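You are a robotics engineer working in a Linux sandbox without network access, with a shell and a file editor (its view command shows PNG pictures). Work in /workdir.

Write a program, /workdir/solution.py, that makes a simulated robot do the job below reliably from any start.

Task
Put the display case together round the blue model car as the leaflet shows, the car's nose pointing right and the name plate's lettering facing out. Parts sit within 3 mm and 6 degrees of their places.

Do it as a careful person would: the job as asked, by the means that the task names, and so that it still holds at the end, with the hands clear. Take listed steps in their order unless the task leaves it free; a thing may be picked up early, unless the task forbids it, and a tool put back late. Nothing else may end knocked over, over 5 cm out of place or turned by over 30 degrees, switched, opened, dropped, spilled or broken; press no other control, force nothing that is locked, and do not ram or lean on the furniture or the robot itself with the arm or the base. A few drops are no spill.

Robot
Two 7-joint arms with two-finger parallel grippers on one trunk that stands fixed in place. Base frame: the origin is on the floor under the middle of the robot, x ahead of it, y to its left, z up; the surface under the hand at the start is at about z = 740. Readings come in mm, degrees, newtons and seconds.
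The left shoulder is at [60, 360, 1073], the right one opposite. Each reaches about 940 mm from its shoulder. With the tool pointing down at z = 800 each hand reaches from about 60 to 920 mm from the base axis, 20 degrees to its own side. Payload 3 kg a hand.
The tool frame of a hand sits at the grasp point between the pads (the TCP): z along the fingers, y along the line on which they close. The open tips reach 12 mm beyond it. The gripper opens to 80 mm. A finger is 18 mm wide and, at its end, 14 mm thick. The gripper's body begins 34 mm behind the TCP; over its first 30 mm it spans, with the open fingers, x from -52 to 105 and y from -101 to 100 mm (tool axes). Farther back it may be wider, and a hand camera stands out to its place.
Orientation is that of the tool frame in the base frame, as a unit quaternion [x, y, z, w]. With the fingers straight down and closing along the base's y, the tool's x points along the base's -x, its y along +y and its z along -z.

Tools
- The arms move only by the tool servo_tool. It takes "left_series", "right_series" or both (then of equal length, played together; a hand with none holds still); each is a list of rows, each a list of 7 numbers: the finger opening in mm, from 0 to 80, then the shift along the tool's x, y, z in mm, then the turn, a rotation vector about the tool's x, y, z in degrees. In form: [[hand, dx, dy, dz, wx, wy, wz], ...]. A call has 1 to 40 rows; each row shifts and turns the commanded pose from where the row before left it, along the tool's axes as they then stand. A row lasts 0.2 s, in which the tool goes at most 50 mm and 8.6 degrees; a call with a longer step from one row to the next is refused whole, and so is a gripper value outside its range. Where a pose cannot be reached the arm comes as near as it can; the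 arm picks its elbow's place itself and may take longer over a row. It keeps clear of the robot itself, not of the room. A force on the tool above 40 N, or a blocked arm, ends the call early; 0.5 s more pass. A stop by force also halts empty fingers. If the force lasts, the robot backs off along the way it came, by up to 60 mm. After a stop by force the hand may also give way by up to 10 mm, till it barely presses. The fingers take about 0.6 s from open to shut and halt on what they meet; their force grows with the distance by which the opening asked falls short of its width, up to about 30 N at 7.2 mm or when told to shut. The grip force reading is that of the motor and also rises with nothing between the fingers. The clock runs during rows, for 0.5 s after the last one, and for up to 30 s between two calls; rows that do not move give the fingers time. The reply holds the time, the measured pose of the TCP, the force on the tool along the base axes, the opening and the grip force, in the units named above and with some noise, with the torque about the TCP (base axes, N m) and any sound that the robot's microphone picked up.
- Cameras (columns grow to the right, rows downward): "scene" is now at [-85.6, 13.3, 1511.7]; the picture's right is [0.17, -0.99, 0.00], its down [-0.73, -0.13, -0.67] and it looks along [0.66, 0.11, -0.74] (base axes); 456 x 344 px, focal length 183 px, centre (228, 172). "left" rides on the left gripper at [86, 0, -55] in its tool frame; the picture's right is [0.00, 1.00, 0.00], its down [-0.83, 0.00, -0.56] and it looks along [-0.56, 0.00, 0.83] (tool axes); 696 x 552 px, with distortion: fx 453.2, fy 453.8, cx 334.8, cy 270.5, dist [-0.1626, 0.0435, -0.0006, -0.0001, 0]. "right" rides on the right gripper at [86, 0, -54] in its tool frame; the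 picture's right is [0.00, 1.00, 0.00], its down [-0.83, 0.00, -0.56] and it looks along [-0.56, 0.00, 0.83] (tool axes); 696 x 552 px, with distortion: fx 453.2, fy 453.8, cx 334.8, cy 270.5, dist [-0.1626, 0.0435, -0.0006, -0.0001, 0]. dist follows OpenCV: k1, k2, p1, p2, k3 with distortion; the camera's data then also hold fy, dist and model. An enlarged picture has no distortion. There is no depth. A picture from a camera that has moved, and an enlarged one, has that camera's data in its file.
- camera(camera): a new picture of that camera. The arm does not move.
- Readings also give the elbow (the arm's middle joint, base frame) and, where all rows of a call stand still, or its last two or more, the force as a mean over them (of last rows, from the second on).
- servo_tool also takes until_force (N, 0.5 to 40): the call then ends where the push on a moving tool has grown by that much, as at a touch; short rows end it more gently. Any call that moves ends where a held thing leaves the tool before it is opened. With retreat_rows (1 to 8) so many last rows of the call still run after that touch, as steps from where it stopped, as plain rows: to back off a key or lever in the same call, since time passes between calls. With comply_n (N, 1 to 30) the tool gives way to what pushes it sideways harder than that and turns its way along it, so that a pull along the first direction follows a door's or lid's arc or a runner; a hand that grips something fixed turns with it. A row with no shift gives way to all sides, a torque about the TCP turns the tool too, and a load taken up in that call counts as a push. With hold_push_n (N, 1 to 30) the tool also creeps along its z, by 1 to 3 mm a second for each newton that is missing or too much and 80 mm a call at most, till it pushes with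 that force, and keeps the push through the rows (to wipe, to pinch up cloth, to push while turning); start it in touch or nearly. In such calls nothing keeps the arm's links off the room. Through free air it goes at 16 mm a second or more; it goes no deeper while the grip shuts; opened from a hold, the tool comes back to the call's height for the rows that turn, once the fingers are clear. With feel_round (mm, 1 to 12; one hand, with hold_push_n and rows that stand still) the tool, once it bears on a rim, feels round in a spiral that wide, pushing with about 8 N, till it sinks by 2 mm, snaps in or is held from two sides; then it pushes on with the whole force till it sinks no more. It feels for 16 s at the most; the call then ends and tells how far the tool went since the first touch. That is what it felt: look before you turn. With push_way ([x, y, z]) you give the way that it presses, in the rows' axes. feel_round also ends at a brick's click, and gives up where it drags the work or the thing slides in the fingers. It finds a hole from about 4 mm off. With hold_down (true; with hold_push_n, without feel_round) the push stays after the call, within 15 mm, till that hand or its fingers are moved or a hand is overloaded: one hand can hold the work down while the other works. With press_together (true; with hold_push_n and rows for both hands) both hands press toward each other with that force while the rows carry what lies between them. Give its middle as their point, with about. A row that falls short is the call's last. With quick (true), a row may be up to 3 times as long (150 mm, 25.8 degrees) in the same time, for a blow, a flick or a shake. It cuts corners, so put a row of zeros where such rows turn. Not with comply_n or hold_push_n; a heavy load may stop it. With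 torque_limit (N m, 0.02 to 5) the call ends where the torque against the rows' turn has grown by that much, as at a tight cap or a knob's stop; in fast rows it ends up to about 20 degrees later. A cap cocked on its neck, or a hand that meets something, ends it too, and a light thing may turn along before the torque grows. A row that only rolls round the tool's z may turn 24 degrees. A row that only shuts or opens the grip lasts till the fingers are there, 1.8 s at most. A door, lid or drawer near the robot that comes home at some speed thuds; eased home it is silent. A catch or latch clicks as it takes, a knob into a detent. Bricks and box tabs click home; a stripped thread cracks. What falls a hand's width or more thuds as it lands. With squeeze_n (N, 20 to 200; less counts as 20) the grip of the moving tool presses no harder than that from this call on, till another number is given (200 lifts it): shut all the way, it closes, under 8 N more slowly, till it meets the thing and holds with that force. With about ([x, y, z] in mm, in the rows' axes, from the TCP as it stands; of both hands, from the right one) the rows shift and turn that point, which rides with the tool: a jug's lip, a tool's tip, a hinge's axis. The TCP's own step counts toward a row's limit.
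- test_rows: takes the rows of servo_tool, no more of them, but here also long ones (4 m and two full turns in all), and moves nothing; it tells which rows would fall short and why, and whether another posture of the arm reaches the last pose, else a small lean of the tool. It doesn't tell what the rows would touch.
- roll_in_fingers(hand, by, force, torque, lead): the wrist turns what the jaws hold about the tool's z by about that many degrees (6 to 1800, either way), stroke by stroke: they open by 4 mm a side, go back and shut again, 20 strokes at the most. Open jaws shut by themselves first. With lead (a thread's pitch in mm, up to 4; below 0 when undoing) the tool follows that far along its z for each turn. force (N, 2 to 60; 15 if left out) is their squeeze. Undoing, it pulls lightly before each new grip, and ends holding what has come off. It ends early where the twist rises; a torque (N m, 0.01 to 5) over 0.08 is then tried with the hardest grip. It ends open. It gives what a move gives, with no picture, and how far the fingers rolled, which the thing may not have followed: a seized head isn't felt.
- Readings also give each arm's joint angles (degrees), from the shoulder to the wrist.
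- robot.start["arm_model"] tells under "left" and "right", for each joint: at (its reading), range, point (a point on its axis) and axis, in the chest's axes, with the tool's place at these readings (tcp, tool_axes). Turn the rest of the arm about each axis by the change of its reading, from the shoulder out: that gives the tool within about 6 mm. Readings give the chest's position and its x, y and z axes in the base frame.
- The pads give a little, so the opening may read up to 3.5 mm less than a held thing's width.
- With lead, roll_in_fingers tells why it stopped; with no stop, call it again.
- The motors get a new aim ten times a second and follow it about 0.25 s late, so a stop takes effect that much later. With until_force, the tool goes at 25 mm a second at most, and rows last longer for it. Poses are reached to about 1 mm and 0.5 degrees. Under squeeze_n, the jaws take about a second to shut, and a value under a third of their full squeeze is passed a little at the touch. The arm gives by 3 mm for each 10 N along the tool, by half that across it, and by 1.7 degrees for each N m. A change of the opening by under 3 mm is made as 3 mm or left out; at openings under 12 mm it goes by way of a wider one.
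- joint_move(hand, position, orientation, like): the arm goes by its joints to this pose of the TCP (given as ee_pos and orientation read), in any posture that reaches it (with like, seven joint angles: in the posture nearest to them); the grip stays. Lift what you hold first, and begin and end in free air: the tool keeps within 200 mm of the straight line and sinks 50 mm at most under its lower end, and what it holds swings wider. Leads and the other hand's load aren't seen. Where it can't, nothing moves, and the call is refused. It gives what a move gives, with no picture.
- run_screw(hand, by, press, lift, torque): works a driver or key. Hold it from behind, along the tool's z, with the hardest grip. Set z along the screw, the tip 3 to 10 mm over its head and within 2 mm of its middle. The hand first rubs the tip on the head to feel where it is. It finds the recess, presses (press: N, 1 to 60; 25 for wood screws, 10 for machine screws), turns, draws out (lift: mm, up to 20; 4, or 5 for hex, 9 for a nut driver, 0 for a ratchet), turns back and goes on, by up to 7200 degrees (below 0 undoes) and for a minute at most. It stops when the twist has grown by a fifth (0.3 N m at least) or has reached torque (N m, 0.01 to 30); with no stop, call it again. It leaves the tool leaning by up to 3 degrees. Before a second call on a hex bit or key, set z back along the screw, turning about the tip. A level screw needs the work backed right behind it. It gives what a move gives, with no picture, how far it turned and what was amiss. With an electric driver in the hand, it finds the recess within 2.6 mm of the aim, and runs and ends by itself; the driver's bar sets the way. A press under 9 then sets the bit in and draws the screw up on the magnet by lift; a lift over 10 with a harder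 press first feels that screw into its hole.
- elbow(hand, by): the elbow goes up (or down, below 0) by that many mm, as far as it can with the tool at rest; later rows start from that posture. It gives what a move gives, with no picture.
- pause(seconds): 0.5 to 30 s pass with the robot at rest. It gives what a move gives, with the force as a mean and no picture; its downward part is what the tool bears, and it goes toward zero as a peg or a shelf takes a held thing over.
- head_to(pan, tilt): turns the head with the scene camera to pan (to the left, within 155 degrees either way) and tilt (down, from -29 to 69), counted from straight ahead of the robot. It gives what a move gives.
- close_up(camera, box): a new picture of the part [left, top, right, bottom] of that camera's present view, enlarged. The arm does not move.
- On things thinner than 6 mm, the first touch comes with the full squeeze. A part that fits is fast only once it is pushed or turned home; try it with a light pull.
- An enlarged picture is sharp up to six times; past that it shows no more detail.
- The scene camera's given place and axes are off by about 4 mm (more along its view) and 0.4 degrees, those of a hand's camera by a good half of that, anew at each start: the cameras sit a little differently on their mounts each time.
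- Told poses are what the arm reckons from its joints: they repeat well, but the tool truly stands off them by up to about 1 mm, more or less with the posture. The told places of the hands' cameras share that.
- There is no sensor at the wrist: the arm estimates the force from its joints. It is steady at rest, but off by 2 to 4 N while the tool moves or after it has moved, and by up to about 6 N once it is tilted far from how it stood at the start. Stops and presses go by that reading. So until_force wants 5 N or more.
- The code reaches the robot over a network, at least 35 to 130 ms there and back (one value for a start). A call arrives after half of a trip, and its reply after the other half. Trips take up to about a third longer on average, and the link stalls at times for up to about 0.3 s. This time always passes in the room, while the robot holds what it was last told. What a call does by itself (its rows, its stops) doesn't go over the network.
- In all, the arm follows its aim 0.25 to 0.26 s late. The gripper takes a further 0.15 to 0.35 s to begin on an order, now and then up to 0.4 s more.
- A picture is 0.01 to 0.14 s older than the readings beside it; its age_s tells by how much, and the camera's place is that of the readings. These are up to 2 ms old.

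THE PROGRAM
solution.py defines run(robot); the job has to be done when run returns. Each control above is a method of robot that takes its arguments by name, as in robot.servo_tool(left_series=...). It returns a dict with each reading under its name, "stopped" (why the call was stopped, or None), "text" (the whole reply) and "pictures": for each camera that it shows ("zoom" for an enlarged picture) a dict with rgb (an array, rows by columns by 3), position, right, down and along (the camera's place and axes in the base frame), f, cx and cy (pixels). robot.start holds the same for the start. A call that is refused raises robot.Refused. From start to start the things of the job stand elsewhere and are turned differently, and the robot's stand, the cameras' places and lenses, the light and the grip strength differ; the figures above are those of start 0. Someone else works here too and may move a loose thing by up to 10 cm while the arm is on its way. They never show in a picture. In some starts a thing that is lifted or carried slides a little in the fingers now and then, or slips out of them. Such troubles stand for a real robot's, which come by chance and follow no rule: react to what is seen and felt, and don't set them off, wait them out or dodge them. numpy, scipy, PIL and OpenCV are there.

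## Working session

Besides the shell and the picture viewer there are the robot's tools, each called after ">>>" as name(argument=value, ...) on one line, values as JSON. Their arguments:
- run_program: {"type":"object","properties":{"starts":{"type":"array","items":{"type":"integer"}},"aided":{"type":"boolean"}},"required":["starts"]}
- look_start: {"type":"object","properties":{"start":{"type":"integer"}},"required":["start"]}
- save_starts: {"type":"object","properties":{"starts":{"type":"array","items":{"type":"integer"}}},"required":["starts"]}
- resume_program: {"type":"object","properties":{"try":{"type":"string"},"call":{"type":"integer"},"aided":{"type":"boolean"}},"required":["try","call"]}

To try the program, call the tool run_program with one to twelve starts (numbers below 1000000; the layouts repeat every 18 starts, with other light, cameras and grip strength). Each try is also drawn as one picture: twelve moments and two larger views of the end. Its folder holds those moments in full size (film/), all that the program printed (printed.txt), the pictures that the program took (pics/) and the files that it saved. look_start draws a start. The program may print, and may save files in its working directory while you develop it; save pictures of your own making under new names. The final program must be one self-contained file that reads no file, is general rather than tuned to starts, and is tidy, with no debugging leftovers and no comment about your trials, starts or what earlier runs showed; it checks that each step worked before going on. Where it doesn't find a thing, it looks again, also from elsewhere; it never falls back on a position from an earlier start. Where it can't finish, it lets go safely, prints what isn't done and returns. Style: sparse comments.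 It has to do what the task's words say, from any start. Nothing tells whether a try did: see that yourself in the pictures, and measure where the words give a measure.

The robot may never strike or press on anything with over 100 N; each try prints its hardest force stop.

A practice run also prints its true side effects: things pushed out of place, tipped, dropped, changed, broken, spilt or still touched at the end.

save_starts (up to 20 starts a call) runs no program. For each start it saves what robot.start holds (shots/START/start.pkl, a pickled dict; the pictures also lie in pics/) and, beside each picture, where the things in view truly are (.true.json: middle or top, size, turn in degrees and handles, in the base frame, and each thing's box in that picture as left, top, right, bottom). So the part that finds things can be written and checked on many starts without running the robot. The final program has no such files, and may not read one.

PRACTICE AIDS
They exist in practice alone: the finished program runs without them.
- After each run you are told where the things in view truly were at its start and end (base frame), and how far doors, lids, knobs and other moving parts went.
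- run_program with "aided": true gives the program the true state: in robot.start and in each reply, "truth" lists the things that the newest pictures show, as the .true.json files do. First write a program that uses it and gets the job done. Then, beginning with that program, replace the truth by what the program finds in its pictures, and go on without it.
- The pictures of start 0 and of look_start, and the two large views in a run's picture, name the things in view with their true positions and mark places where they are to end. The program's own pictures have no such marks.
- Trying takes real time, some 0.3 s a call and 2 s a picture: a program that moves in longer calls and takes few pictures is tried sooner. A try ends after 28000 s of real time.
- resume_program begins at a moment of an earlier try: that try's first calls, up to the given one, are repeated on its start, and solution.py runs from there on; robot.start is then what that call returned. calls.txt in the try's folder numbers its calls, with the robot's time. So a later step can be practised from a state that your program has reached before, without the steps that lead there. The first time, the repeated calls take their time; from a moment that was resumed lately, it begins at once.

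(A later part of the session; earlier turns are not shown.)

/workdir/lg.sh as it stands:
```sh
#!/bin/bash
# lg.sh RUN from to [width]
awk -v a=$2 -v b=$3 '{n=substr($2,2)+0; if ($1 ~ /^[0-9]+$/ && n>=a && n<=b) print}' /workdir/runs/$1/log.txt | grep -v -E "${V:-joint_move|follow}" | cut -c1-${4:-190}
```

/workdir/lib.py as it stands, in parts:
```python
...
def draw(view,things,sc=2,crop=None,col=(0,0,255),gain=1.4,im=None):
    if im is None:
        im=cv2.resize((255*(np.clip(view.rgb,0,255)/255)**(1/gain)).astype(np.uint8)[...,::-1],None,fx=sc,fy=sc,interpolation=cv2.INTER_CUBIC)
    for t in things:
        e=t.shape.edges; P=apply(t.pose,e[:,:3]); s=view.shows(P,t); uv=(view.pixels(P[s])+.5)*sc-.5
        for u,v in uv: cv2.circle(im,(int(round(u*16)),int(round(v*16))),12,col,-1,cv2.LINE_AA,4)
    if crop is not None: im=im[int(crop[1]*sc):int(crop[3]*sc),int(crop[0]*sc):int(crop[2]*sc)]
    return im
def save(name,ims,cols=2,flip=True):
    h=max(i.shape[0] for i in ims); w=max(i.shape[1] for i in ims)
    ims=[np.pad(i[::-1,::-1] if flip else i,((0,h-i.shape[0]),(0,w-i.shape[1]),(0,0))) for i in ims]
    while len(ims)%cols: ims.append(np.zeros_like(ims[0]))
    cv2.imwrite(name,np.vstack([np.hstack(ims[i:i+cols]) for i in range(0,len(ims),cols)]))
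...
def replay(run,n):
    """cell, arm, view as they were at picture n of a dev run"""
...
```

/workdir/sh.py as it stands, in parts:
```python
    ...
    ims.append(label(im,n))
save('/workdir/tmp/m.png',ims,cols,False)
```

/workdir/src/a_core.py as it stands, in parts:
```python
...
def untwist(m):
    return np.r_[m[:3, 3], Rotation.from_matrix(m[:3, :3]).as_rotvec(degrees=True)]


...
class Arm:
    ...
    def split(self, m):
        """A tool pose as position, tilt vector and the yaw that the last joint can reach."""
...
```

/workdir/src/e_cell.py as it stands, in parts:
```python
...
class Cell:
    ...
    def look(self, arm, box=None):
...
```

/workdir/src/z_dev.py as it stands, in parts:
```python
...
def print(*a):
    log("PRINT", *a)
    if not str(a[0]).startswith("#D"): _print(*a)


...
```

>>> run_program(starts=[27,28,29,30,31,32,33,34,35])

```text
start 27: the program ran to its end; ended at 1346 s after 674 calls; force stops 0; side effects: none; picture: runs/044_start27/film.png
truly, at the start (base frame, mm): slotted corner post middle [615.0, 105.0, 793.0], turned -90.0 degrees; slotted corner post middle [615.0, 55.0, 793.0], turned -90.0 degrees; slotted corner post middle [615.0, 5.0, 793.0], turned -90.0 degrees; slotted corner post middle [615.0, -45.0, 793.0], turned -90.0 degrees; blue model car middle [462.0, -364.0, 769.0], turned 114.0 degrees; long clear pane middle [490.0, -160.0, 784.0], turned 0.0 degrees; long clear pane middle [490.0, -200.0, 784.0], turned 0.0 degrees; short clear pane middle [602.0, 200.0, 784.0], turned 0.0 degrees; short clear pane middle [602.0, 160.0, 784.0], turned 0.0 degrees; clear case lid middle [460.0, 349.0, 764.0], turned 5.0 degrees; name plate middle [393.0, 193.0, 759.0], turned -142.0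 degrees; case plinth middle [457.0, 15.0, 765.0], turned -90.0 degrees; display case project board middle [510.0, 5.0, 754.0], turned -90.0 degrees; display case leaflet middle [816.0, 142.0, 873.0], turned -83.0 degrees
truly, at the end (base frame, mm): slotted corner post middle [521.0, 125.0, 797.0], turned 0.0 degrees; slotted corner post middle [413.0, 125.0, 797.0], turned -1.0 degrees; slotted corner post middle [413.0, -95.0, 797.0], turned -90.0 degrees; slotted corner post middle [521.0, -95.0, 797.0], turned -180.0 degrees; blue model car middle [467.0, 15.0, 796.0], turned -90.0 degrees; long clear pane middle [521.0, 15.0, 806.0], turned 90.0 degrees; long clear pane middle [413.0, 15.0, 806.0], turned 90.0 degrees; short clear pane middle [467.0, 125.0, 806.0], turned 0.0 degrees; short clear pane middle [467.0, -95.0, 806.0], turned 0.0 degrees; clear case lid middle [467.0, 16.0, 849.0], turned 90.0 degrees; name plate middle [389.0, 15.0, 781.0], turned -90.0 degrees; folded blue t-shirt middle [610.0, 703.0, 771.0], turned -89.0 degrees; folded blue t-shirt middle [613.0, 707.0, 750.0], turned -91.0 degrees
the name plate slipped from the fingers
the name plate slipped from the fingers
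the name plate slipped from the fingers
The display case is complete.

start 28: the program ran to its end; ended at 642 s after 492 calls; force stops 0; side effects: none; picture: runs/044_start28/film.png
truly, at the start (base frame, mm): slotted corner post middle [765.0, 155.0, 793.0], turned -90.0 degrees; slotted corner post middle [765.0, 105.0, 793.0], turned -90.0 degrees; slotted corner post middle [765.0, 55.0, 793.0], turned -90.0 degrees; slotted corner post middle [765.0, 5.0, 793.0], turned -90.0 degrees; blue model car middle [641.0, -235.0, 774.0], turned 0.0 degrees; long clear pane middle [640.0, -110.0, 784.0], turned 0.0 degrees; long clear pane middle [640.0, -150.0, 784.0], turned 0.0 degrees; short clear pane middle [752.0, 250.0, 784.0], turned 0.0 degrees; short clear pane middle [752.0, 210.0, 784.0], turned 0.0 degrees; clear case lid middle [677.0, 390.0, 766.0], turned -6.0 degrees; name plate middle [609.0, 273.0, 759.0], turned -25.0 degrees; case plinth middle [607.0, 65.0, 765.0], turned -90.0 degrees; display case project board middle [660.0, 55.0, 754.0], turned -90.0 degrees
truly, at the end (base frame, mm): slotted corner post middle [671.0, 175.0, 797.0], turned 0.0 degrees; slotted corner post middle [563.0, 175.0, 797.0], turned 0.0 degrees; slotted corner post middle [563.0, -45.0, 797.0], turned -90.0 degrees; slotted corner post middle [671.0, -45.0, 797.0], turned 0.0 degrees; blue model car middle [618.0, 65.0, 796.0], turned -90.0 degrees; long clear pane middle [671.0, 65.0, 806.0], turned 90.0 degrees; long clear pane middle [563.0, 65.0, 806.0], turned 90.0 degrees; short clear pane middle [617.0, 175.0, 806.0], turned 0.0 degrees; short clear pane middle [618.0, -45.0, 806.0], turned 0.0 degrees; clear case lid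 middle [618.0, 64.0, 849.0], turned -90.0 degrees; name plate middle [539.0, 66.0, 781.0], turned -90.0 degrees
the corner post is not where it was
The display case is complete.

start 29: the program ran to its end; ended at 522 s after 385 calls; force stops 0; side effects: none; picture: runs/044_start29/film.png
truly, at the start (base frame, mm): slotted corner post middle [715.0, 205.0, 793.0], turned -90.0 degrees; slotted corner post middle [715.0, 155.0, 793.0], turned -90.0 degrees; slotted corner post middle [715.0, 105.0, 793.0], turned -90.0 degrees; slotted corner post middle [715.0, 55.0, 793.0], turned -90.0 degrees; blue model car middle [586.0, -253.0, 774.0], turned 156.0 degrees; long clear pane middle [590.0, -60.0, 784.0], turned 0.0 degrees; long clear pane middle [590.0, -100.0, 784.0], turned 0.0 degrees; short clear pane middle [702.0, 300.0, 784.0], turned 0.0 degrees; short clear pane middle [702.0, 260.0, 784.0], turned 0.0 degrees; clear case lid middle [587.0, 452.0, 766.0], turned -129.0 degrees; name plate middle [567.0, 279.0, 759.0], turned 167.0 degrees; case plinth middle [557.0, 115.0, 765.0], turned -90.0 degrees; display case project board middle [610.0, 105.0, 754.0], turned -90.0 degrees
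truly, at the end (base frame, mm): slotted corner post middle [621.0, 225.0, 797.0], turned 0.0 degrees; slotted corner post middle [513.0, 225.0, 797.0], turned 0.0 degrees; slotted corner post middle [513.0, 5.0, 797.0], turned -90.0 degrees; slotted corner post middle [621.0, 5.0, 797.0], turned 0.0 degrees; blue model car middle [568.0, 115.0, 796.0], turned -90.0 degrees; long clear pane middle [621.0, 115.0, 806.0], turned -90.0 degrees; long clear pane middle [513.0, 115.0, 806.0], turned 90.0 degrees; short clear pane middle [567.0, 225.0, 806.0], turned 0.0 degrees; short clear pane middle [568.0, 5.0, 806.0], turned 0.0 degrees; clear case lid middle [568.0, 115.0, 849.0], turned -90.0 degrees; name plate middle [489.0, 115.0, 781.0], turned -90.0 degrees
The display case is complete.

start 30: the program ran to its end; ended at 813 s after 551 calls; force stops 0; side effects: none; picture: runs/044_start30/film.png
truly, at the start (base frame, mm): slotted corner post middle [715.0, 105.0, 793.0], turned -90.0 degrees; slotted corner post middle [715.0, 55.0, 793.0], turned -90.0 degrees; slotted corner post middle [715.0, 5.0, 793.0], turned -90.0 degrees; slotted corner post middle [715.0, -45.0, 793.0], turned -90.0 degrees; blue model car middle [529.0, -310.0, 774.0], turned -146.0 degrees; long clear pane middle [590.0, -160.0, 784.0], turned 0.0 degrees; long clear pane middle [590.0, -200.0, 784.0], turned 0.0 degrees; short clear pane middle [702.0, 200.0, 784.0], turned 0.0 degrees; short clear pane middle [702.0, 160.0, 784.0], turned 0.0 degrees; clear case lid middle [616.0, 379.0, 765.0], turned 9.0 degrees; name plate middle [465.0, 238.0, 759.0], turned -176.0 degrees; case plinth middle [557.0, 15.0, 765.0], turned -90.0 degrees; display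 case project board middle [610.0, 5.0, 754.0], turned -90.0 degrees; display case leaflet middle [922.0, -38.0, 873.0], turned -96.0 degrees
truly, at the end (base frame, mm): slotted corner post middle [621.0, 125.0, 797.0], turned 0.0 degrees; slotted corner post middle [513.0, 125.0, 797.0], turned 0.0 degrees; slotted corner post middle [513.0, -95.0, 797.0], turned -90.0 degrees; slotted corner post middle [621.0, -95.0, 797.0], turned -180.0 degrees; blue model car middle [567.0, 15.0, 796.0], turned -90.0 degrees; long clear pane middle [621.0, 15.0, 806.0], turned 90.0 degrees; long clear pane middle [513.0, 15.0, 806.0], turned 90.0 degrees; short clear pane middle [567.0, 125.0, 806.0], turned 0.0 degrees; short clear pane middle [567.0, -95.0, 806.0], turned 0.0 degrees; clear case lid middle [567.0, 15.0, 849.0], turned 90.0 degrees; name plate middle [489.0, 15.0, 781.0], turned -90.0 degrees
the name plate slipped from the fingers
the grip on the name plate failed
The display case is complete.

start 31: the program ran to its end; ended at 560 s after 399 calls; force stops 0; side effects: none; picture: runs/044_start31/film.png
truly, at the start (base frame, mm): slotted corner post middle [765.0, 155.0, 793.0], turned -90.0 degrees; slotted corner post middle [765.0, 105.0, 793.0], turned -90.0 degrees; slotted corner post middle [765.0, 55.0, 793.0], turned -90.0 degrees; slotted corner post middle [765.0, 5.0, 793.0], turned -90.0 degrees; blue model car middle [620.0, -302.0, 770.0], turned -165.0 degrees; long clear pane middle [640.0, -110.0, 784.0], turned 0.0 degrees; long clear pane middle [640.0, -150.0, 784.0], turned 0.0 degrees; short clear pane middle [752.0, 250.0, 784.0], turned 0.0 degrees; short clear pane middle [752.0, 210.0, 784.0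], turned 0.0 degrees; clear case lid middle [688.0, 402.0, 766.0], turned 2.0 degrees; name plate middle [519.0, 229.0, 759.0], turned 171.0 degrees; case plinth middle [607.0, 65.0, 765.0], turned -90.0 degrees; display case project board middle [660.0, 55.0, 754.0], turned -90.0 degrees; display case leaflet middle [973.0, 113.0, 873.0], turned -83.0 degrees
truly, at the end (base frame, mm): slotted corner post middle [671.0, 175.0, 797.0], turned 0.0 degrees; slotted corner post middle [563.0, 175.0, 797.0], turned 0.0 degrees; slotted corner post middle [563.0, -45.0, 797.0], turned -90.0 degrees; slotted corner post middle [671.0, -45.0, 797.0], turned 0.0 degrees; blue model car middle [617.0, 65.0, 796.0], turned -90.0 degrees; long clear pane middle [671.0, 65.0, 806.0], turned 90.0 degrees; long clear pane middle [563.0, 65.0, 806.0], turned 90.0 degrees; short clear pane middle [617.0, 175.0, 806.0], turned 0.0 degrees; short clear pane middle [618.0, -44.0, 806.0], turned 0.0 degrees; clear case lid middle [618.0, 65.0, 849.0], turned -90.0 degrees; name plate middle [539.0, 65.0, 781.0], turned -90.0 degrees
The display case is complete.

start 32: the program ran to its end; ended at 702 s after 524 calls; force stops 0; side effects: none; picture: runs/044_start32/film.png
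truly, at the start (base frame, mm): slotted corner post middle [815.0, 205.0, 793.0], turned -90.0 degrees; slotted corner post middle [815.0, 155.0, 793.0], turned -90.0 degrees; slotted corner post middle [815.0, 105.0, 793.0], turned -90.0 degrees; slotted corner post middle [815.0, 55.0, 793.0], turned -90.0 degrees; blue model car middle [761.0, -249.0, 769.0], turned 67.0 degrees; long clear pane middle [690.0, -60.0, 784.0], turned 0.0 degrees; long clear pane middle [690.0, -100.0, 784.0], turned 0.0 degrees; short clear pane middle [802.0, 300.0, 784.0], turned 0.0 degrees; short clear pane middle [802.0, 260.0, 784.0], turned 0.0 degrees; clear case lid middle [695.0, 418.0, 766.0], turned 6.0 degrees; name plate middle [640.0, 283.0, 759.0], turned 0.0 degrees; case plinth middle [657.0, 115.0, 765.0], turned -90.0 degrees; display case project board middle [710.0, 105.0, 754.0], turned -90.0 degrees
truly, at the end (base frame, mm): slotted corner post middle [721.0, 225.0, 797.0], turned -90.0 degrees; slotted corner post middle [613.0, 225.0, 797.0], turned -90.0 degrees; slotted corner post middle [613.0, 5.0, 797.0], turned -90.0 degrees; slotted corner post middle [721.0, 5.0, 797.0], turned -90.0 degrees; blue model car middle [667.0, 116.0, 796.0], turned -90.0 degrees; long clear pane middle [721.0, 115.0, 806.0], turned -90.0 degrees; long clear pane middle [614.0, 115.0, 806.0], turned 90.0 degrees; short clear pane middle [667.0, 225.0, 806.0], turned 0.0 degrees; short clear pane middle [668.0, 5.0, 806.0], turned 0.0 degrees; clear case lid middle [668.0, 115.0, 849.0], turned 90.0 degrees; name plate middle [589.0, 115.0, 781.0], turned -89.0 degrees
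the grip on the name plate failed
The display case is complete.

start 33: the program ran to its end; ended at 613 s after 456 calls; force stops 0; side effects: none; picture: runs/044_start33/film.png
truly, at the start (base frame, mm): slotted corner post middle [815.0, 155.0, 793.0], turned -90.0 degrees; slotted corner post middle [815.0, 105.0, 793.0], turned -90.0 degrees; slotted corner post middle [815.0, 55.0, 793.0], turned -90.0 degrees; slotted corner post middle [815.0, 5.0, 793.0], turned -90.0 degrees; blue model car middle [691.0, -235.0, 774.0], turned 0.0 degrees; long clear pane middle [690.0, -110.0, 784.0], turned 0.0 degrees; long clear pane middle [690.0, -150.0, 784.0], turned 0.0 degrees; short clear pane middle [802.0, 250.0, 784.0], turned 0.0 degrees; short clear pane middle [802.0, 210.0, 784.0], turned 0.0 degrees; clear case lid middle [639.0, 336.0, 766.0], turned 3.0 degrees; name plate middle [581.0, 231.0, 759.0], turned -6.0 degrees; case plinth middle [657.0, 65.0, 765.0], turned -90.0 degrees; display case project board middle [710.0, 55.0, 754.0], turned -90.0 degrees
truly, at the end (base frame, mm): slotted corner post middle [721.0, 175.0, 797.0], turned -90.0 degrees; slotted corner post middle [613.0, 175.0, 797.0], turned -90.0 degrees; slotted corner post middle [613.0, -45.0, 797.0], turned -90.0 degrees; slotted corner post middle [721.0, -45.0, 797.0], turned -90.0 degrees; blue model car middle [667.0, 64.0, 796.0], turned -90.0 degrees; long clear pane middle [721.0, 65.0, 806.0], turned 90.0 degrees; long clear pane middle [613.0, 65.0, 806.0], turned 90.0 degrees; short clear pane middle [667.0, 175.0, 806.0], turned 0.0 degrees; short clear pane middle [667.0, -44.0, 806.0], turned 0.0 degrees; clear case lid middle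 [667.0, 65.0, 849.0], turned 90.0 degrees; name plate middle [589.0, 66.0, 781.0], turned -90.0 degrees
The display case is complete.

start 34: the program ran to its end; ended at 260 s after 161 calls; force stops 0; side effects: none; picture: runs/044_start34/film.png
truly, at the start (base frame, mm): slotted corner post middle [665.0, 205.0, 793.0], turned -90.0 degrees; slotted corner post middle [665.0, 155.0, 793.0], turned -90.0 degrees; slotted corner post middle [665.0, 105.0, 793.0], turned -90.0 degrees; slotted corner post middle [665.0, 55.0, 793.0], turned -90.0 degrees; blue model car middle [606.0, -237.0, 769.0], turned -95.0 degrees; long clear pane middle [540.0, -60.0, 784.0], turned 0.0 degrees; long clear pane middle [540.0, -100.0, 784.0], turned 0.0 degrees; short clear pane middle [652.0, 300.0, 784.0], turned 0.0 degrees; short clear pane middle [652.0, 260.0, 784.0], turned 0.0 degrees; clear case lid middle [450.0, 438.0, 765.0], turned -10.0 degrees; name plate middle [383.0, 224.0, 746.0], turned 85.0 degrees; case plinth middle [507.0, 115.0, 765.0], turned -90.0 degrees; display case project board middle [560.0, 105.0, 754.0], turned -90.0 degrees
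truly, at the end (base frame, mm): slotted corner post middle [665.0, 205.0, 793.0], turned -90.0 degrees; slotted corner post middle [665.0, 155.0, 793.0], turned -90.0 degrees; slotted corner post middle [665.0, 105.0, 793.0], turned -90.0 degrees; slotted corner post middle [665.0, 55.0, 793.0], turned -90.0 degrees; blue model car middle [606.0, -237.0, 769.0], turned -95.0 degrees; long clear pane middle [540.0, -60.0, 784.0], turned 0.0 degrees; long clear pane middle [540.0, -99.0, 784.0], turned 0.0 degrees; short clear pane middle [652.0, 300.0, 784.0], turned 0.0 degrees; short clear pane middle [652.0, 260.0, 784.0], turned 0.0 degrees; clear case lid middle [450.0, 438.0, 765.0], turned -10.0 degrees; name plate middle [544.0, -130.0, 783.0], turned -103.0 degrees; folded blue t-shirt middle [660.0, 803.0, 771.0], turned -89.0 degrees; folded blue t-shirt middle [663.0, 807.0, 750.0], turned -91.0 degrees
the name plate slipped from the fingers
the name plate did not go home
the name plate did not go home
the name plate did not go home
the name plate did not go home
the name plate did not go home
the name plate did not go home
Stopped: the name plate could not be brought to its place
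the name plate did not go home
the name plate did not go home
the name plate did not go home
the name plate did not go home
Not done: corner post, corner post, corner post, corner post, car, long pane, long pane, short pane, short pane, lid, name plate

start 35: the program ran to its end; ended at 630 s after 462 calls; force stops 0; side effects: none; picture: runs/044_start35/film.png
truly, at the start (base frame, mm): slotted corner post middle [715.0, 205.0, 793.0], turned -90.0 degrees; slotted corner post middle [715.0, 155.0, 793.0], turned -90.0 degrees; slotted corner post middle [715.0, 105.0, 793.0], turned -90.0 degrees; slotted corner post middle [715.0, 55.0, 793.0], turned -90.0 degrees; blue model car middle [616.0, -243.0, 774.0], turned -155.0 degrees; long clear pane middle [590.0, -60.0, 784.0], turned 0.0 degrees; long clear pane middle [590.0, -100.0, 784.0], turned 0.0 degrees; short clear pane middle [702.0, 300.0, 784.0], turned 0.0 degrees; short clear pane middle [702.0, 260.0, 784.0], turned 0.0 degrees; clear case lid middle [640.0, 453.0, 766.0], turned -151.0 degrees; name plate middle [540.0, 283.0, 759.0], turned 0.0 degrees; case plinth middle [557.0, 115.0, 765.0], turned -90.0 degrees; display case project board middle [610.0, 105.0, 754.0], turned -90.0 degrees; display case leaflet middle [894.0, 50.0, 873.0], turned -90.0 degrees
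truly, at the end (base frame, mm): slotted corner post middle [621.0, 225.0, 797.0], turned 0.0 degrees; slotted corner post middle [513.0, 225.0, 797.0], turned 0.0 degrees; slotted corner post middle [513.0, 5.0, 797.0], turned -90.0 degrees; slotted corner post middle [621.0, 5.0, 797.0], turned 0.0 degrees; blue model car middle [567.0, 116.0, 796.0], turned -90.0 degrees; long clear pane middle [621.0, 115.0, 806.0], turned -90.0 degrees; long clear pane middle [514.0, 115.0, 806.0], turned 90.0 degrees; short clear pane middle [568.0, 225.0, 806.0], turned 0.0 degrees; short clear pane middle [568.0, 5.0, 806.0], turned 0.0 degrees; clear case lid middle [568.0, 115.0, 849.0], turned -90.0 degrees; name plate middle [489.0, 115.0, 781.0], turned -90.0 degrees
the car slipped from the fingers
The display case is complete.
```

```bash
cd /workdir; V="joint_move|follow|anchor|recognise|hover" ./lg.sh 044_start34 5 45 | cut -c1-190 | head -50
```

```text
  30 #6 FOUND lid [-57. 323. -7.] tilt 4
  39 #8 evidence [ 0. -2. 0. 2.]
  39 #8 FOUND name plate [-124. 109. -26.] tilt 90
  39 #8 plan name plate right 1.53 4.10 [377.81 224.25 756.19 -1.16 -14.96 -0. -4.42] [ -2.9 -0. 10.78 58.11 -58.11 -75.73]
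  71 #12 pick name plate right 107 [0.95] [ 0.03 0.26 -0.17 -0. -0.08 -0.01]
  73 #13 pick name plate right 214 [0.95 0.89] [ 0.23 0.18 0.04 0.05 -0.15 0.02]
  77 #13 grip 75.70 [-0.71 -0. -0.21 0.02 0.11 0.14]
  83 #13 !! servo_tool right stopped in row 14 (right hand): the held thing left the tool; the commanded pose is now the measured one [] [367.9 198.5 848.8] [ 77.3 31.6 -13.7 113.4 -42.1 30.
  83 #13 PRINT the name plate slipped from the fingers
  98 #16 trace name plate 0.73 [-153.97 79.7 -23.97 -73.08 -47.81 53.64]
 111 #18 evidence [-2.94 -0.94 2.94 0.94]
 111 #18 FOUND name plate [-153. 81. -26.] tilt 90
 111 #18 plan name plate right 1.01 4.10 [350.9 196.67 756.31 -0.01 -0. -0. -24.96] [ -3. -0. 10. 69.28 -69.28 -69.28]
 131 #22 pick name plate right 107 [0.92] [-0.04 0.02 0.16 -0.02 -0.04 0.03]
 133 #23 pick name plate right 214 [0.92 0.93] [ 0.18 0.1 0.08 0.02 -0.04 -0. ]
 137 #23 grip 75.70 [-0. -0.22 0.11 -0.15 -0.08 0.12]
 151 #24 inspect name plate 98 [0.89] [ 1.77 -0.71 2.39 0.65 -2.93 0.54] [0. 0. 0.] SLID
 153 #25 inspect name plate 109 [0.89] [-18.74 -0.05 6.55 0.19 32.05 0.01] [0. 0. 0.] SLID
 156 #26 inspect name plate 109 [0.79] [-0.77 0.23 -0.62 -0.15 0.09 -0.32] [0. 0. 0.] 
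 160 #26 down False -7.84 [ 0.49 2.32 -7.49 -0.14 -0.1 0.25] [1.2 0. 2.2]
 161 #26 PRINT the name plate did not go home
 165 #27 inspect name plate 105 [0.92] [ 0.47 0.04 0.34 -0.06 0.09 0.04] [0. 0. 0.] 
 170 #27 down False -6.55 [ 0.03 -0.34 -6.55 0.05 0.42 -0.12] [-0.6 -1. 2.4]
 172 #27 PRINT the name plate did not go home
 173 #28 inspect name plate 105 [0.91] [-0.01 0.13 0.26 -0.09 -0.01 -0.09] [0. 0. 0.] 
 177 #28 down False -7.18 [ 2.19 0.2 -7.18 -0.04 0.07 -0.14] [ 0.4 -1.9 2.3]
 179 #28 PRINT the name plate did not go home
 181 #29 inspect name plate 105 [0.92] [ 0.01 -0.02 -0.2 0.09 0.07 0.07] [0. 0. 0.] 
 185 #29 down False -6.94 [-1.64 1.36 -6.94 0.12 -0.16 -0.02] [ 0.3 -0.9 1.4]
 187 #29 PRINT the name plate did not go home
 189 #30 inspect name plate 105 [0.92] [-0.06 0.02 -0.13 0.01 -0.06 0.05] [0. 0. 0.] 
 193 #30 down False -6.79 [-0.15 -1.03 -6.79 -0.01 -0.02 0.13] [ 0.9 -1.9 1.8]
 195 #30 PRINT the name plate did not go home
 197 #31 inspect name plate 105 [0.92] [-0.01 0.06 -0.19 0.07 0.04 -0.07] [0. 0. 0.] 
 201 #31 down False -6.62 [ 0.74 1.05 -6.62 -0.1 0.01 -0.01] [-0.1 -1.4 2.6]
 203 #31 PRINT the name plate did not go home
 203 #31 PRINT Stopped: the name plate could not be brought to its place
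 204 #32 inspect name plate 105 [0.92] [-0.26 0.03 0.01 0.06 -0.05 -0. ] [0. 0. 0.] 
 208 #32 down False -6.32 [-1.6 -0.46 -6.32 -0.12 0.04 0.05] [ 0.5 -1.7 2.5]
 210 #32 PRINT the name plate did not go home
 211 #33 inspect name plate 105 [0.92] [ 0.05 -0. 0.19 -0.08 0. 0.15] [0. 0. 0.] 
 215 #33 down False -6.96 [ 0.95 -0.45 -6.96 -0.11 0.13 -0.1 ] [ 0.9 -1.8 1.3]
 217 #33 PRINT the name plate did not go home
 218 #34 inspect name plate 105 [0.92] [-0.08 0.02 -0.28 0.01 -0.03 0.04] [0. 0. 0.] 
 222 #34 down False -7.06 [-0.3 1.12 -7.06 -0.01 0.04 0.09] [1.6 0. 2.1]
 224 #34 PRINT the name plate did not go home
 225 #35 inspect name plate 105 [0.92] [ 0.45 0.03 0.15 -0.03 0.06 0.04] [0. 0. 0.] 
 230 #35 down False -7.17 [-0.48 -0.8 -7.17 0.07 0.07 0.07] [ 1.3 -1.6 1.8]
 232 #35 PRINT the name plate did not go home
 260 #35 PRINT Not done: corner post, corner post, corner post, corner post, car, long pane, long pane, short pane, short pane, lid, name plate
```

View /workdir/runs/044_start34/film.png

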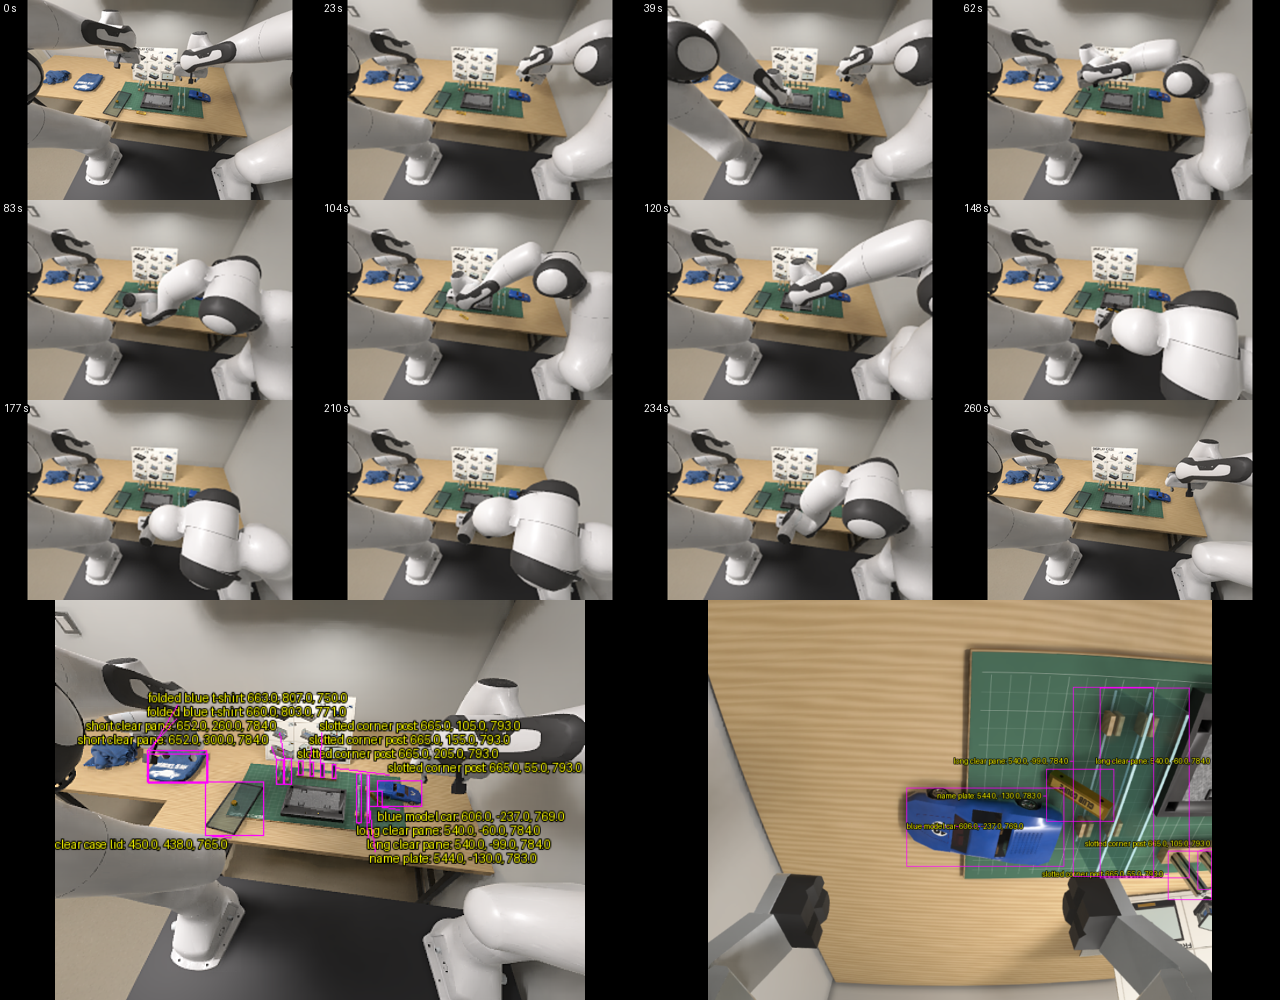

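```bash
cd /workdir; cat > tmp/t.py <<'EOF'
from lib import *
ims=[]
for n in (23,24,25,26):
    c,arm=replay('044_start34',n); v=c.look(arm); p=c.parts[10]
    print(n,arm.split(arm.pose),None if arm.held is None else untwist(arm.held),untwist(inv(c.kit)@p.pose))
    ims.append(draw(v,[p],1))
save('tmp/m.png',ims,2)
EOF
python tmp/t.py
```

```text
23 [350.95 196.09 780.53   0.09  -0.21   0.   -25.05] [-2.19 -0.   10.99 80.18 80.18 61.52] [-153.49   80.9   -25.96  -79.34  -50.52   50.52]
24 [338.5  114.4  790.7    0.25 -72.59   0.   180.  ] [-3.   -0.    9.89 69.28 69.28 69.28] [-160.18   -0.06   12.61  -13.52   13.79  -89.15]
25 [337.73 114.27 774.37   0.06 -72.84   0.   180.19] [-3.   -0.    9.89 69.28 69.28 69.28] [-160.93   -0.23   -3.68  -13.58   13.35  -89.27]
26 [348.76 114.61 791.84  -0.27 -41.25  -0.   179.97] [-16.04  -0.09  16.52  92.3   92.06  51.17] [-159.62    0.11   -3.42  -13.2    13.02  -89.35]
```

View /workdir/tmp/m.png

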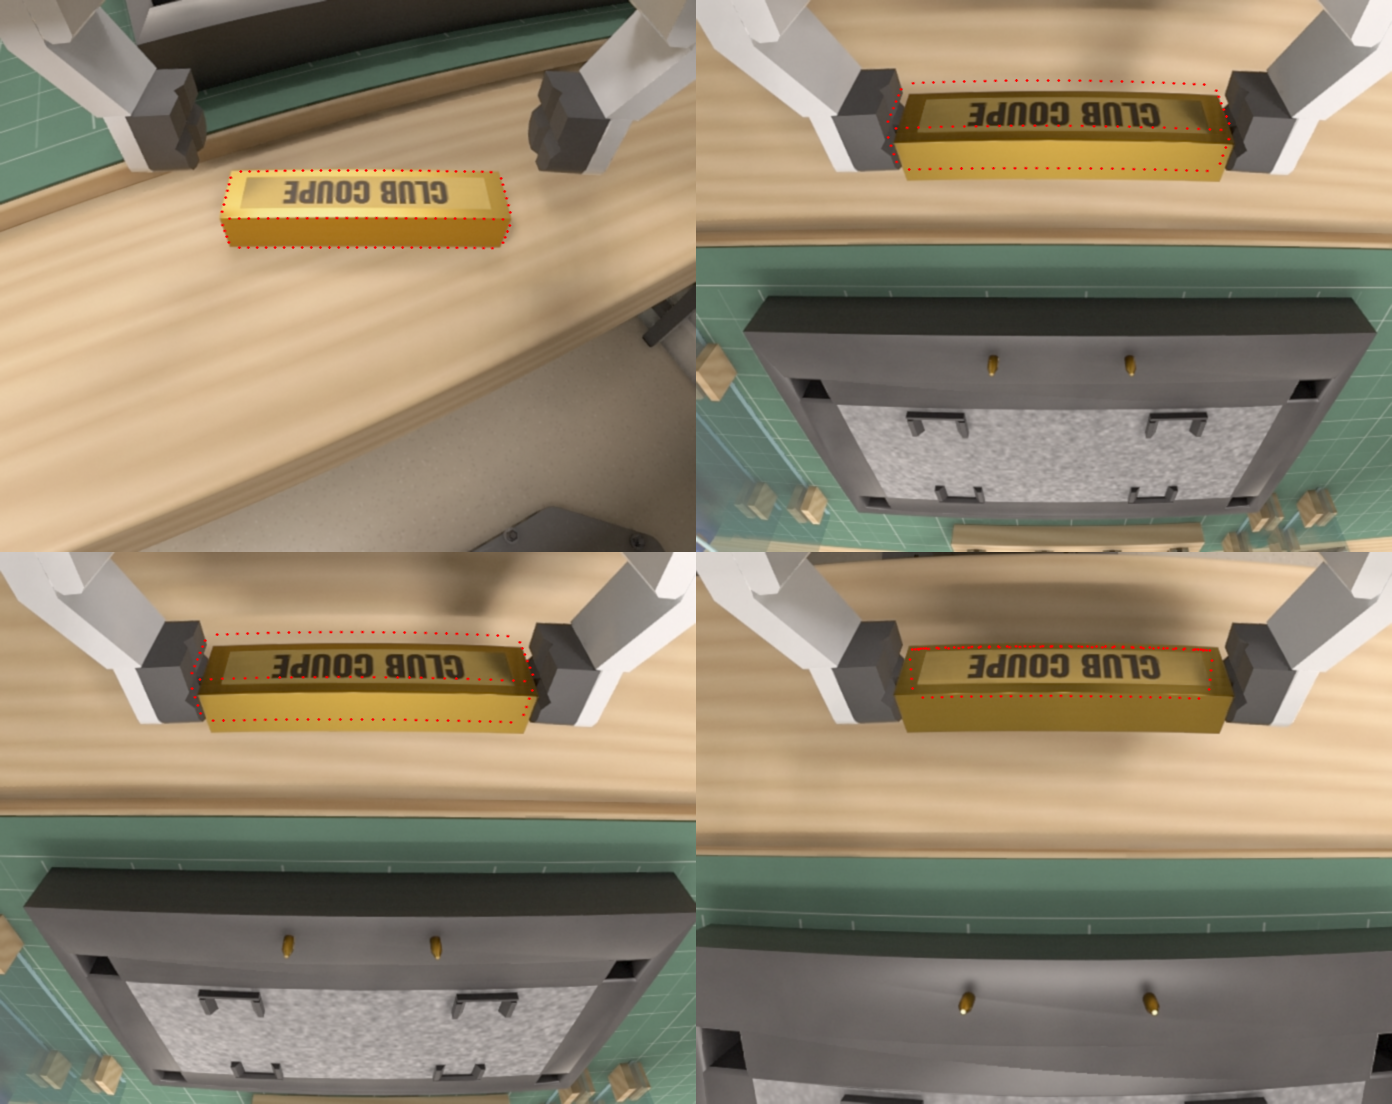

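```bash
cd /workdir; for s in 27 30 32; do echo == $s; grep -n -E "name plate|grip|touch|left the tool|down" runs/044_start$s/log.txt | awk '/plan name plate/{p=1} /plan (corner|car|long|short|lid)/{p=0} p' | grep -v -E "recognise|pick|trace" | cut -d: -f2- | cut -c1-165; done
```

```text
== 27
  35 #8 plan name plate right 1.38 1.00 [392.38 193.54 763.98 -0.02 -0.01 -0. 37.62] [ 0. 0. 5. 0. 0. 180.]
  67 #13 grip 11.30 [-0.14 -0.19 -0.47 -0.16 -0.13 -0.01]
  69 #13 !! servo_tool right stopped in row 6 (right hand): the held thing left the tool; the commanded pose is now the measured one [] [391.92 193.58 791.63] [ 55.9
  69 #13 PRINT the name plate slipped from the fingers
  89 #18 FOUND name plate [-65. 178. -13.] tilt 0
  89 #18 plan name plate right 1.23 1.00 [391.6 193.45 764.35 0.01 0. 0. 37.88] [ 0. 0. 5. 0. 0. 180.]
 115 #23 grip 11.30 [-0.31 0.04 0.05 -0.17 -0.33 0.16]
 121 #23 !! servo_tool right stopped in row 13 (right hand): the held thing left the tool; the commanded pose is now the measured one ['heard: thud'] [296.3 135.7 80
 121 #23 PRINT the name plate slipped from the fingers
 146 #28 FOUND name plate [-179. 132. -26.] tilt 90
 146 #28 plan name plate left 1.25 3.60 [280.26 146.91 756.26 1.68 14.91 0. -6.41] [ 0. 0. 10.5 -80.18 -80.18 61.52]
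 208 #33 grip 75.30 [-0.15 0.39 -0.18 0.14 0.01 -0.06]
 242 #34 inspect name plate 101 [0.91] [-0.18 0.37 0.31 -0.28 -0.22 -0.08] [0. 0. 0.] 
 247 #34 down True 0.11 [ 0.24 0.11 0.01 0.16 -0.04 0.15] [-1.4 1.8 -0.4]
 251 #35 plan name plate left 1.69 3.60 [299.87 214.83 756.07 0.11 22.49 0. 0.13] [ 0. -0. 10.5 -85.5 -85.5 57.13]
 308 #39 grip 75.30 [-0.84 0.41 -0.57 0.01 0.11 0.23]
 343 #40 inspect name plate 97 [0.85] [-0.07 0.14 -0.18 0.07 -0.03 -0.26] [0. 0. 0.] 
 347 #40 down True 0.19 [ 0.21 0.19 -0.09 -0.06 -0.11 -0.24] [0.2 0.1 0.5]
 351 #41 plan name plate left 2.51 3.60 [300.23 295.58 756.07 0.12 22.57 0. 0.25] [ 0. -0. 10.5 -85.5 -85.5 57.13]
 409 #45 grip 75.30 [ 0.72 0.19 -0.36 0.22 0.11 0.14]
 444 #46 inspect name plate 101 [0.88] [-0.11 0.4 0.46 -0.23 -0.01 -0.16] [0. 0. 0.] 
 446 #46 !! servo_tool left stopped in row 5 (left hand): the held thing left the tool; the commanded pose is now the measured one [] [299.1 375.2 770.1] [-30.7 9.7 
 446 #46 PRINT the name plate slipped from the fingers
 467 #50 FOUND name plate [-159. 359. -26.] tilt 90
 467 #50 plan name plate left 3.49 3.60 [300.16 373.25 755.35 7.41 21.26 0. -19.24] [ 0. -0. 10.5 -85.5 -85.5 57.13]
 522 #55 grip 75.30 [ 0.12 0.1 -1.01 0.05 -0.08 0.03]
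 559 #56 inspect name plate 101 [0.83] [-0.35 0.51 0.84 -0.28 0.19 -0.28] [0. 0. 0.] 
 563 #56 down True -0.24 [ 0.09 -0.24 0.31 -0.06 0.11 -0.05] [0.2 0.5 1.3]
 567 #57 plan name plate left 2.29 3.60 [299.14 454.71 756. 0.07 22.39 0. 0.21] [ 0. -0. 10.5 -85.5 -85.5 57.13]
 624 #62 grip 75.30 [ 0.5 0.25 -0.5 0.1 -0.18 0.04]
 660 #63 inspect name plate 101 [0.92] [ 0.19 0.47 0.47 -0.04 0.29 -0.31] [0. 0. 0.] 
 665 #63 down True -0.07 [ 0.48 -0.07 -0.64 0.01 0.18 0.12] [-5.1 -1.4 14.8]
 669 #64 plan name plate left 2.71 4.10 [392.03 461.55 755.47 -19.71 -11.38 -0. -60.13] [ -2.77 0. 11.15 -52.44 -52.44 78.48]
 734 #69 grip 75.30 [-0.45 -0.4 0.28 0.11 -0.08 -0.05]
 753 #70 inspect name plate 91 [0.95] [-4.17 -0. 2.64 -0.07 11.97 0.1 ] [0. 0. 0.] SLID
 755 #71 inspect name plate 91 [0.96] [-4.15 -0. 2.64 -0.2 11.98 0.15] [0. 0. 0.] SLID
 758 #72 inspect name plate 92 [0.93] [ 0.01 0.02 0.63 0.03 0.21 -0.02] [0. 0. 0.] 
 761 #72 down True -3.34 [-0.12 -0.83 -3.23 -0.1 -0.04 0.01] [ 1.1 -0.3 1.9]
 805 #80 FOUND name plate [-64. 195. -13.] tilt 0
 832 #85 grip 14.00 [ 0.24 -0.29 -0.2 -0.05 0.09 -0.01]
 846 #87 down True 0.36 [-0.33 0.1 0.36 0.12 0.29 -0.01] [-1.2 -0.4 2.8]
 871 #93 grip 14.00 [ 0.1 -0.13 -0.15 0.07 -0.08 -0.27]
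 886 #95 down True -0.05 [-0.18 -0.23 -0.05 -0.02 -0.01 0.39] [-1. -0.3 1.3]
 917 #101 grip 14.00 [ 0.39 -0.27 -0.01 0.17 0.04 0.16]
 929 #103 down True -0.38 [ 0.24 0.43 -0.38 0.03 0.3 0.16] [-1.6 0.4 0.2]
 955 #109 grip 14.00 [-0.38 -0.05 -0.27 -0.15 0.06 -0.02]
 968 #111 down True 0.05 [ 0.17 0.5 0.05 0.06 0. -0.02] [-0.6 -1.5 -0.4]
1000 #117 grip 77.00 [ 0.07 -0.64 -0.38 0.14 0.13 0.05]
1020 #119 down True 0.39 [-0.09 -0.01 0.39 -0.19 0.32 -0.11] [-1. -0.2 -0.7]
1050 #125 grip 3.00 [ 0.44 -0.1 -0.26 0.06 -0.11 0.14]
1069 #129 down True -0.02 [ 0.67 -0.19 -0.02 0.18 -0.11 -0.08] [ 0.3 -0.5 -0.8]
1103 #135 grip 3.00 [-0.1 -0.02 0.72 -0.1 0.25 -0.02]
1126 #139 down True -0.26 [ 0.94 -0.36 -0.26 0.13 0.06 -0.02] [-0.9 -1. -0.4]
1158 #145 grip 3.00 [ 0.24 -0.15 0.18 0.04 0.09 -0.05]
1180 #149 down True 0.43 [ 0.04 -0.7 0.43 0.11 0.07 -0.01] [ 0.2 -0.6 1.2]
1210 #155 grip 3.00 [ 0.06 -0.22 -0.49 -0.15 -0.11 -0.04]
1230 #159 down True 0.73 [ 0.55 -0.37 0.73 0.01 -0.07 0.11] [-0.4 0.3 0.3]
1268 #165 grip 23.00 [-0. -0.14 0.18 0.04 0.16 0.11]
1284 #167 down True -0.29 [ 0.61 0.91 -0.29 -0.11 -0.12 0.16] [-0.2 -0.8 1.1]
1289 #168 plan name plate left 0.93 4.10 [ 395.05 215.1 770.68 -26.08 14.83 0. -119.62] [ 1.5 -0. 12.6 23.51 23.51 87.75]
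1316 #173 grip 75.30 [ 0.38 -0.23 0.06 0.03 -0.04 0.38]
1329 #174 inspect name plate 98 [0.92] [-1.51 0.2 0.49 -0.37 3.99 0.03] [0. 0. 0.] SLID
1331 #175 inspect name plate 91 [0.89] [-0.14 0.12 -0.26 -0.38 0.22 0.1 ] [0. 0. 0.] 
1334 #175 down True -0.16 [ 0.37 -0.33 -0.16 0.07 -0.01 0.18] [-0.9 -1.7 1.2]
== 30
 527 #98 plan name plate left 0.88 4.10 [464.57 242.42 770.78 -29.95 -1.82 -0. -86.52] [ 1.5 -0. 12.6 23.51 23.51 87.75]
 553 #103 grip 75.20 [ 0.15 -0.99 -0.16 0.18 0.12 0.03]
 554 #103 !! servo_tool left stopped in row 6 (left hand): the held thing left the tool; the commanded pose is now the measured one [] [464.14 243.59 799.03] [ 37. 1
 554 #103 PRINT the name plate slipped from the fingers
 583 #108 FOUND name plate [-93. 239. -16.] tilt 90
 583 #108 plan name plate left 2.03 3.60 [462.92 257.34 765.92 -22.32 -2.79 -0. -82.84] [ 0. 0. 10.5 -52.44 -52.44 78.48]
 610 #113 grip 75.60 [ 0.11 0.25 -0.08 0.12 -0.07 0.09]
 620 #114 inspect name plate 107 [0.9] [-4.51 -0.4 2.83 -0.25 11.8 0.36] [0. 0. 0.] SLID
 622 #115 inspect name plate 98 [0.92] [-4.61 0.01 3.11 -0.35 11.68 0.16] [0. 0. 0.] SLID
 624 #116 inspect name plate 103 [0.89] [ 0.08 0.1 0.03 -0.11 0.18 -0.06] [0. 0. 0.] 
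 628 #116 down True -3.10 [-0.34 -0.61 -3.05 -0.04 0.12 0.09] [ 1.4 -1.1 -1.1]
 669 #124 FOUND name plate [-54. 240. -13.] tilt 0
 669 #124 plan name plate left 0.67 4.10 [497.4 254.61 770.85 0.09 -30.01 0. 0.18] [ 1.5 -0. 12.6 23.51 23.51 87.75]
 698 #129 grip 0.00 [ -1.83 -0.1 -28.07 -0.3 0.36 -0.21]
 701 #129 PRINT the grip on the name plate failed
 752 #134 FOUND name plate [ 10. 301. -13.] tilt 0
 752 #134 plan name plate left 0.60 4.10 [561.93 316.37 770.9 -1.03 -29.99 -0. -1.96] [ 1.5 -0. 12.6 23.51 23.51 87.75]
 781 #139 grip 75.20 [ 0.14 0.03 -0.41 0.23 -0.04 -0.09]
 788 #140 inspect name plate 91 [0.93] [-1.38 0.25 0.62 -0.36 4.1 -0.05] [0. 0. 0.] SLID
 790 #141 inspect name plate 91 [0.89] [-0.06 -0.21 0.25 -0.08 0.03 0.18] [0. 0. 0.] 
 795 #141 down True -0.16 [ 0.39 -0.28 -0.16 0.29 -0.18 -0. ] [-0.7 -1.4 0.5]
== 32
  33 #8 plan name plate left 1.35 1.00 [640.04 283.44 764.37 0. -0. 0. 0.05] [0. 0. 5. 0. 0. 0.]
  58 #13 grip 11.50 [-0.13 0.25 -0.55 -0.13 0.15 0.2 ]
  65 #14 inspect name plate 78 [0.77] [ 0.19 -0.66 0.85 -0.07 0.25 -0.05] [0. 0. 0.] 
  69 #14 down True -0.13 [ 0.27 0.13 -0.13 0.26 0.21 0.23] [0.1 0.2 0.8]
  96 #20 grip 14.10 [ 0.15 -0.15 -0.21 -0.02 0.11 0.18]
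 111 #24 down True -0.24 [ 0.12 -0.17 -0.24 0.14 0.12 0.05] [ 2.1 -2.4 2.7]
 139 #30 grip 14.10 [-0.62 0.65 -0.12 0.18 -0.19 0.09]
 154 #34 down True -1.18 [ 0.09 0.29 -1.18 -0.24 0.03 -0.05] [ 0.7 -1.7 2.7]
 181 #40 grip 14.10 [-0. 0.27 0.4 0.06 -0.1 0.16]
 196 #44 down True -0.14 [-0.24 -0.11 -0.14 0.12 -0.23 0.01] [ 2.5 -1.4 3.1]
 222 #50 grip 14.10 [-0.08 0.28 -0.04 0.24 0.04 0.24]
 239 #54 down True -0.52 [ 0.26 0.07 -0.52 0.12 -0.13 -0.24] [ 3.1 -0.9 2.9]
 274 #60 grip 77.00 [ 0.42 0.37 -0.14 -0.29 0.17 0.3 ]
 288 #61 down True -0.57 [-0.19 0.53 -0.57 0.2 0. 0.01] [ 1.7 -1. 1.2]
 320 #67 grip 76.20 [ 0.2 0.03 -0.48 -0.02 0.09 -0.16]
 335 #69 down True 0.13 [-0.73 0.97 0.13 0.31 0.06 -0.05] [ 0.9 -0.2 0.2]
 364 #75 grip 3.00 [-0.68 -0.01 -0.89 -0.04 -0.27 -0.03]
 387 #83 down True -0.46 [ 0.1 1.16 -0.46 0.15 0.08 -0.07] [ 1.5 -1. -2.4]
 417 #89 grip 3.00 [-0.69 0.32 0.29 0.24 0.07 0.08]
 437 #93 down True 0.35 [-0.13 -0.68 0.35 -0.01 -0.04 0.05] [ 0.4 -2.2 0.1]
 467 #99 grip 3.00 [-0.06 0.23 -0.31 -0.2 0.12 -0.17]
 486 #103 down True 0.36 [ 0.42 0.04 0.36 -0.32 0.04 0.11] [ 0.2 -0.6 2.3]
 513 #109 grip 3.00 [-0.68 0.32 -0.35 0.2 -0.01 -0.02]
 531 #113 down True 0.07 [0.35 0.15 0.07 0.03 0.15 0.09] [ 3.6 -2.1 3. ]
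 559 #119 grip 22.90 [ 0.33 0.92 -0.6 -0.28 0.18 0.11]
 575 #121 down True -0.27 [-0.28 0.59 -0.27 -0.22 -0.11 -0.27] [-0.8 -1.5 -1.2]
 579 #122 plan name plate left 0.91 3.60 [493.24 275.28 759.32 -0.04 -30.06 -0. 0.04] [ 1.5 -0. 10.1 23.51 23.51 87.75]
 609 #127 grip 0.00 [ -2.39 -0.95 -50.72 -0.29 1.04 0.03]
 613 #127 PRINT the grip on the name plate failed
 649 #132 FOUND name plate [-159. 160. -23.] tilt 0
 649 #132 plan name plate left 1.65 4.10 [490.59 275.11 759.26 0.06 -45. 0. 0.08] [ 2.12 -0. 12.12 35.18 35.18 84.92]
 681 #137 grip 75.10 [ 0.19 -0.37 0.42 0.06 -0.06 0.17]
 688 #138 inspect name plate 103 [0.88] [-0.07 -0.26 0.22 0.16 -0.07 0.07] [0. 0. 0.] 
 692 #138 down True -0.04 [ 0.19 -0.45 -0.04 0.02 0.2 -0. ] [3. 0.1 2.9]
```

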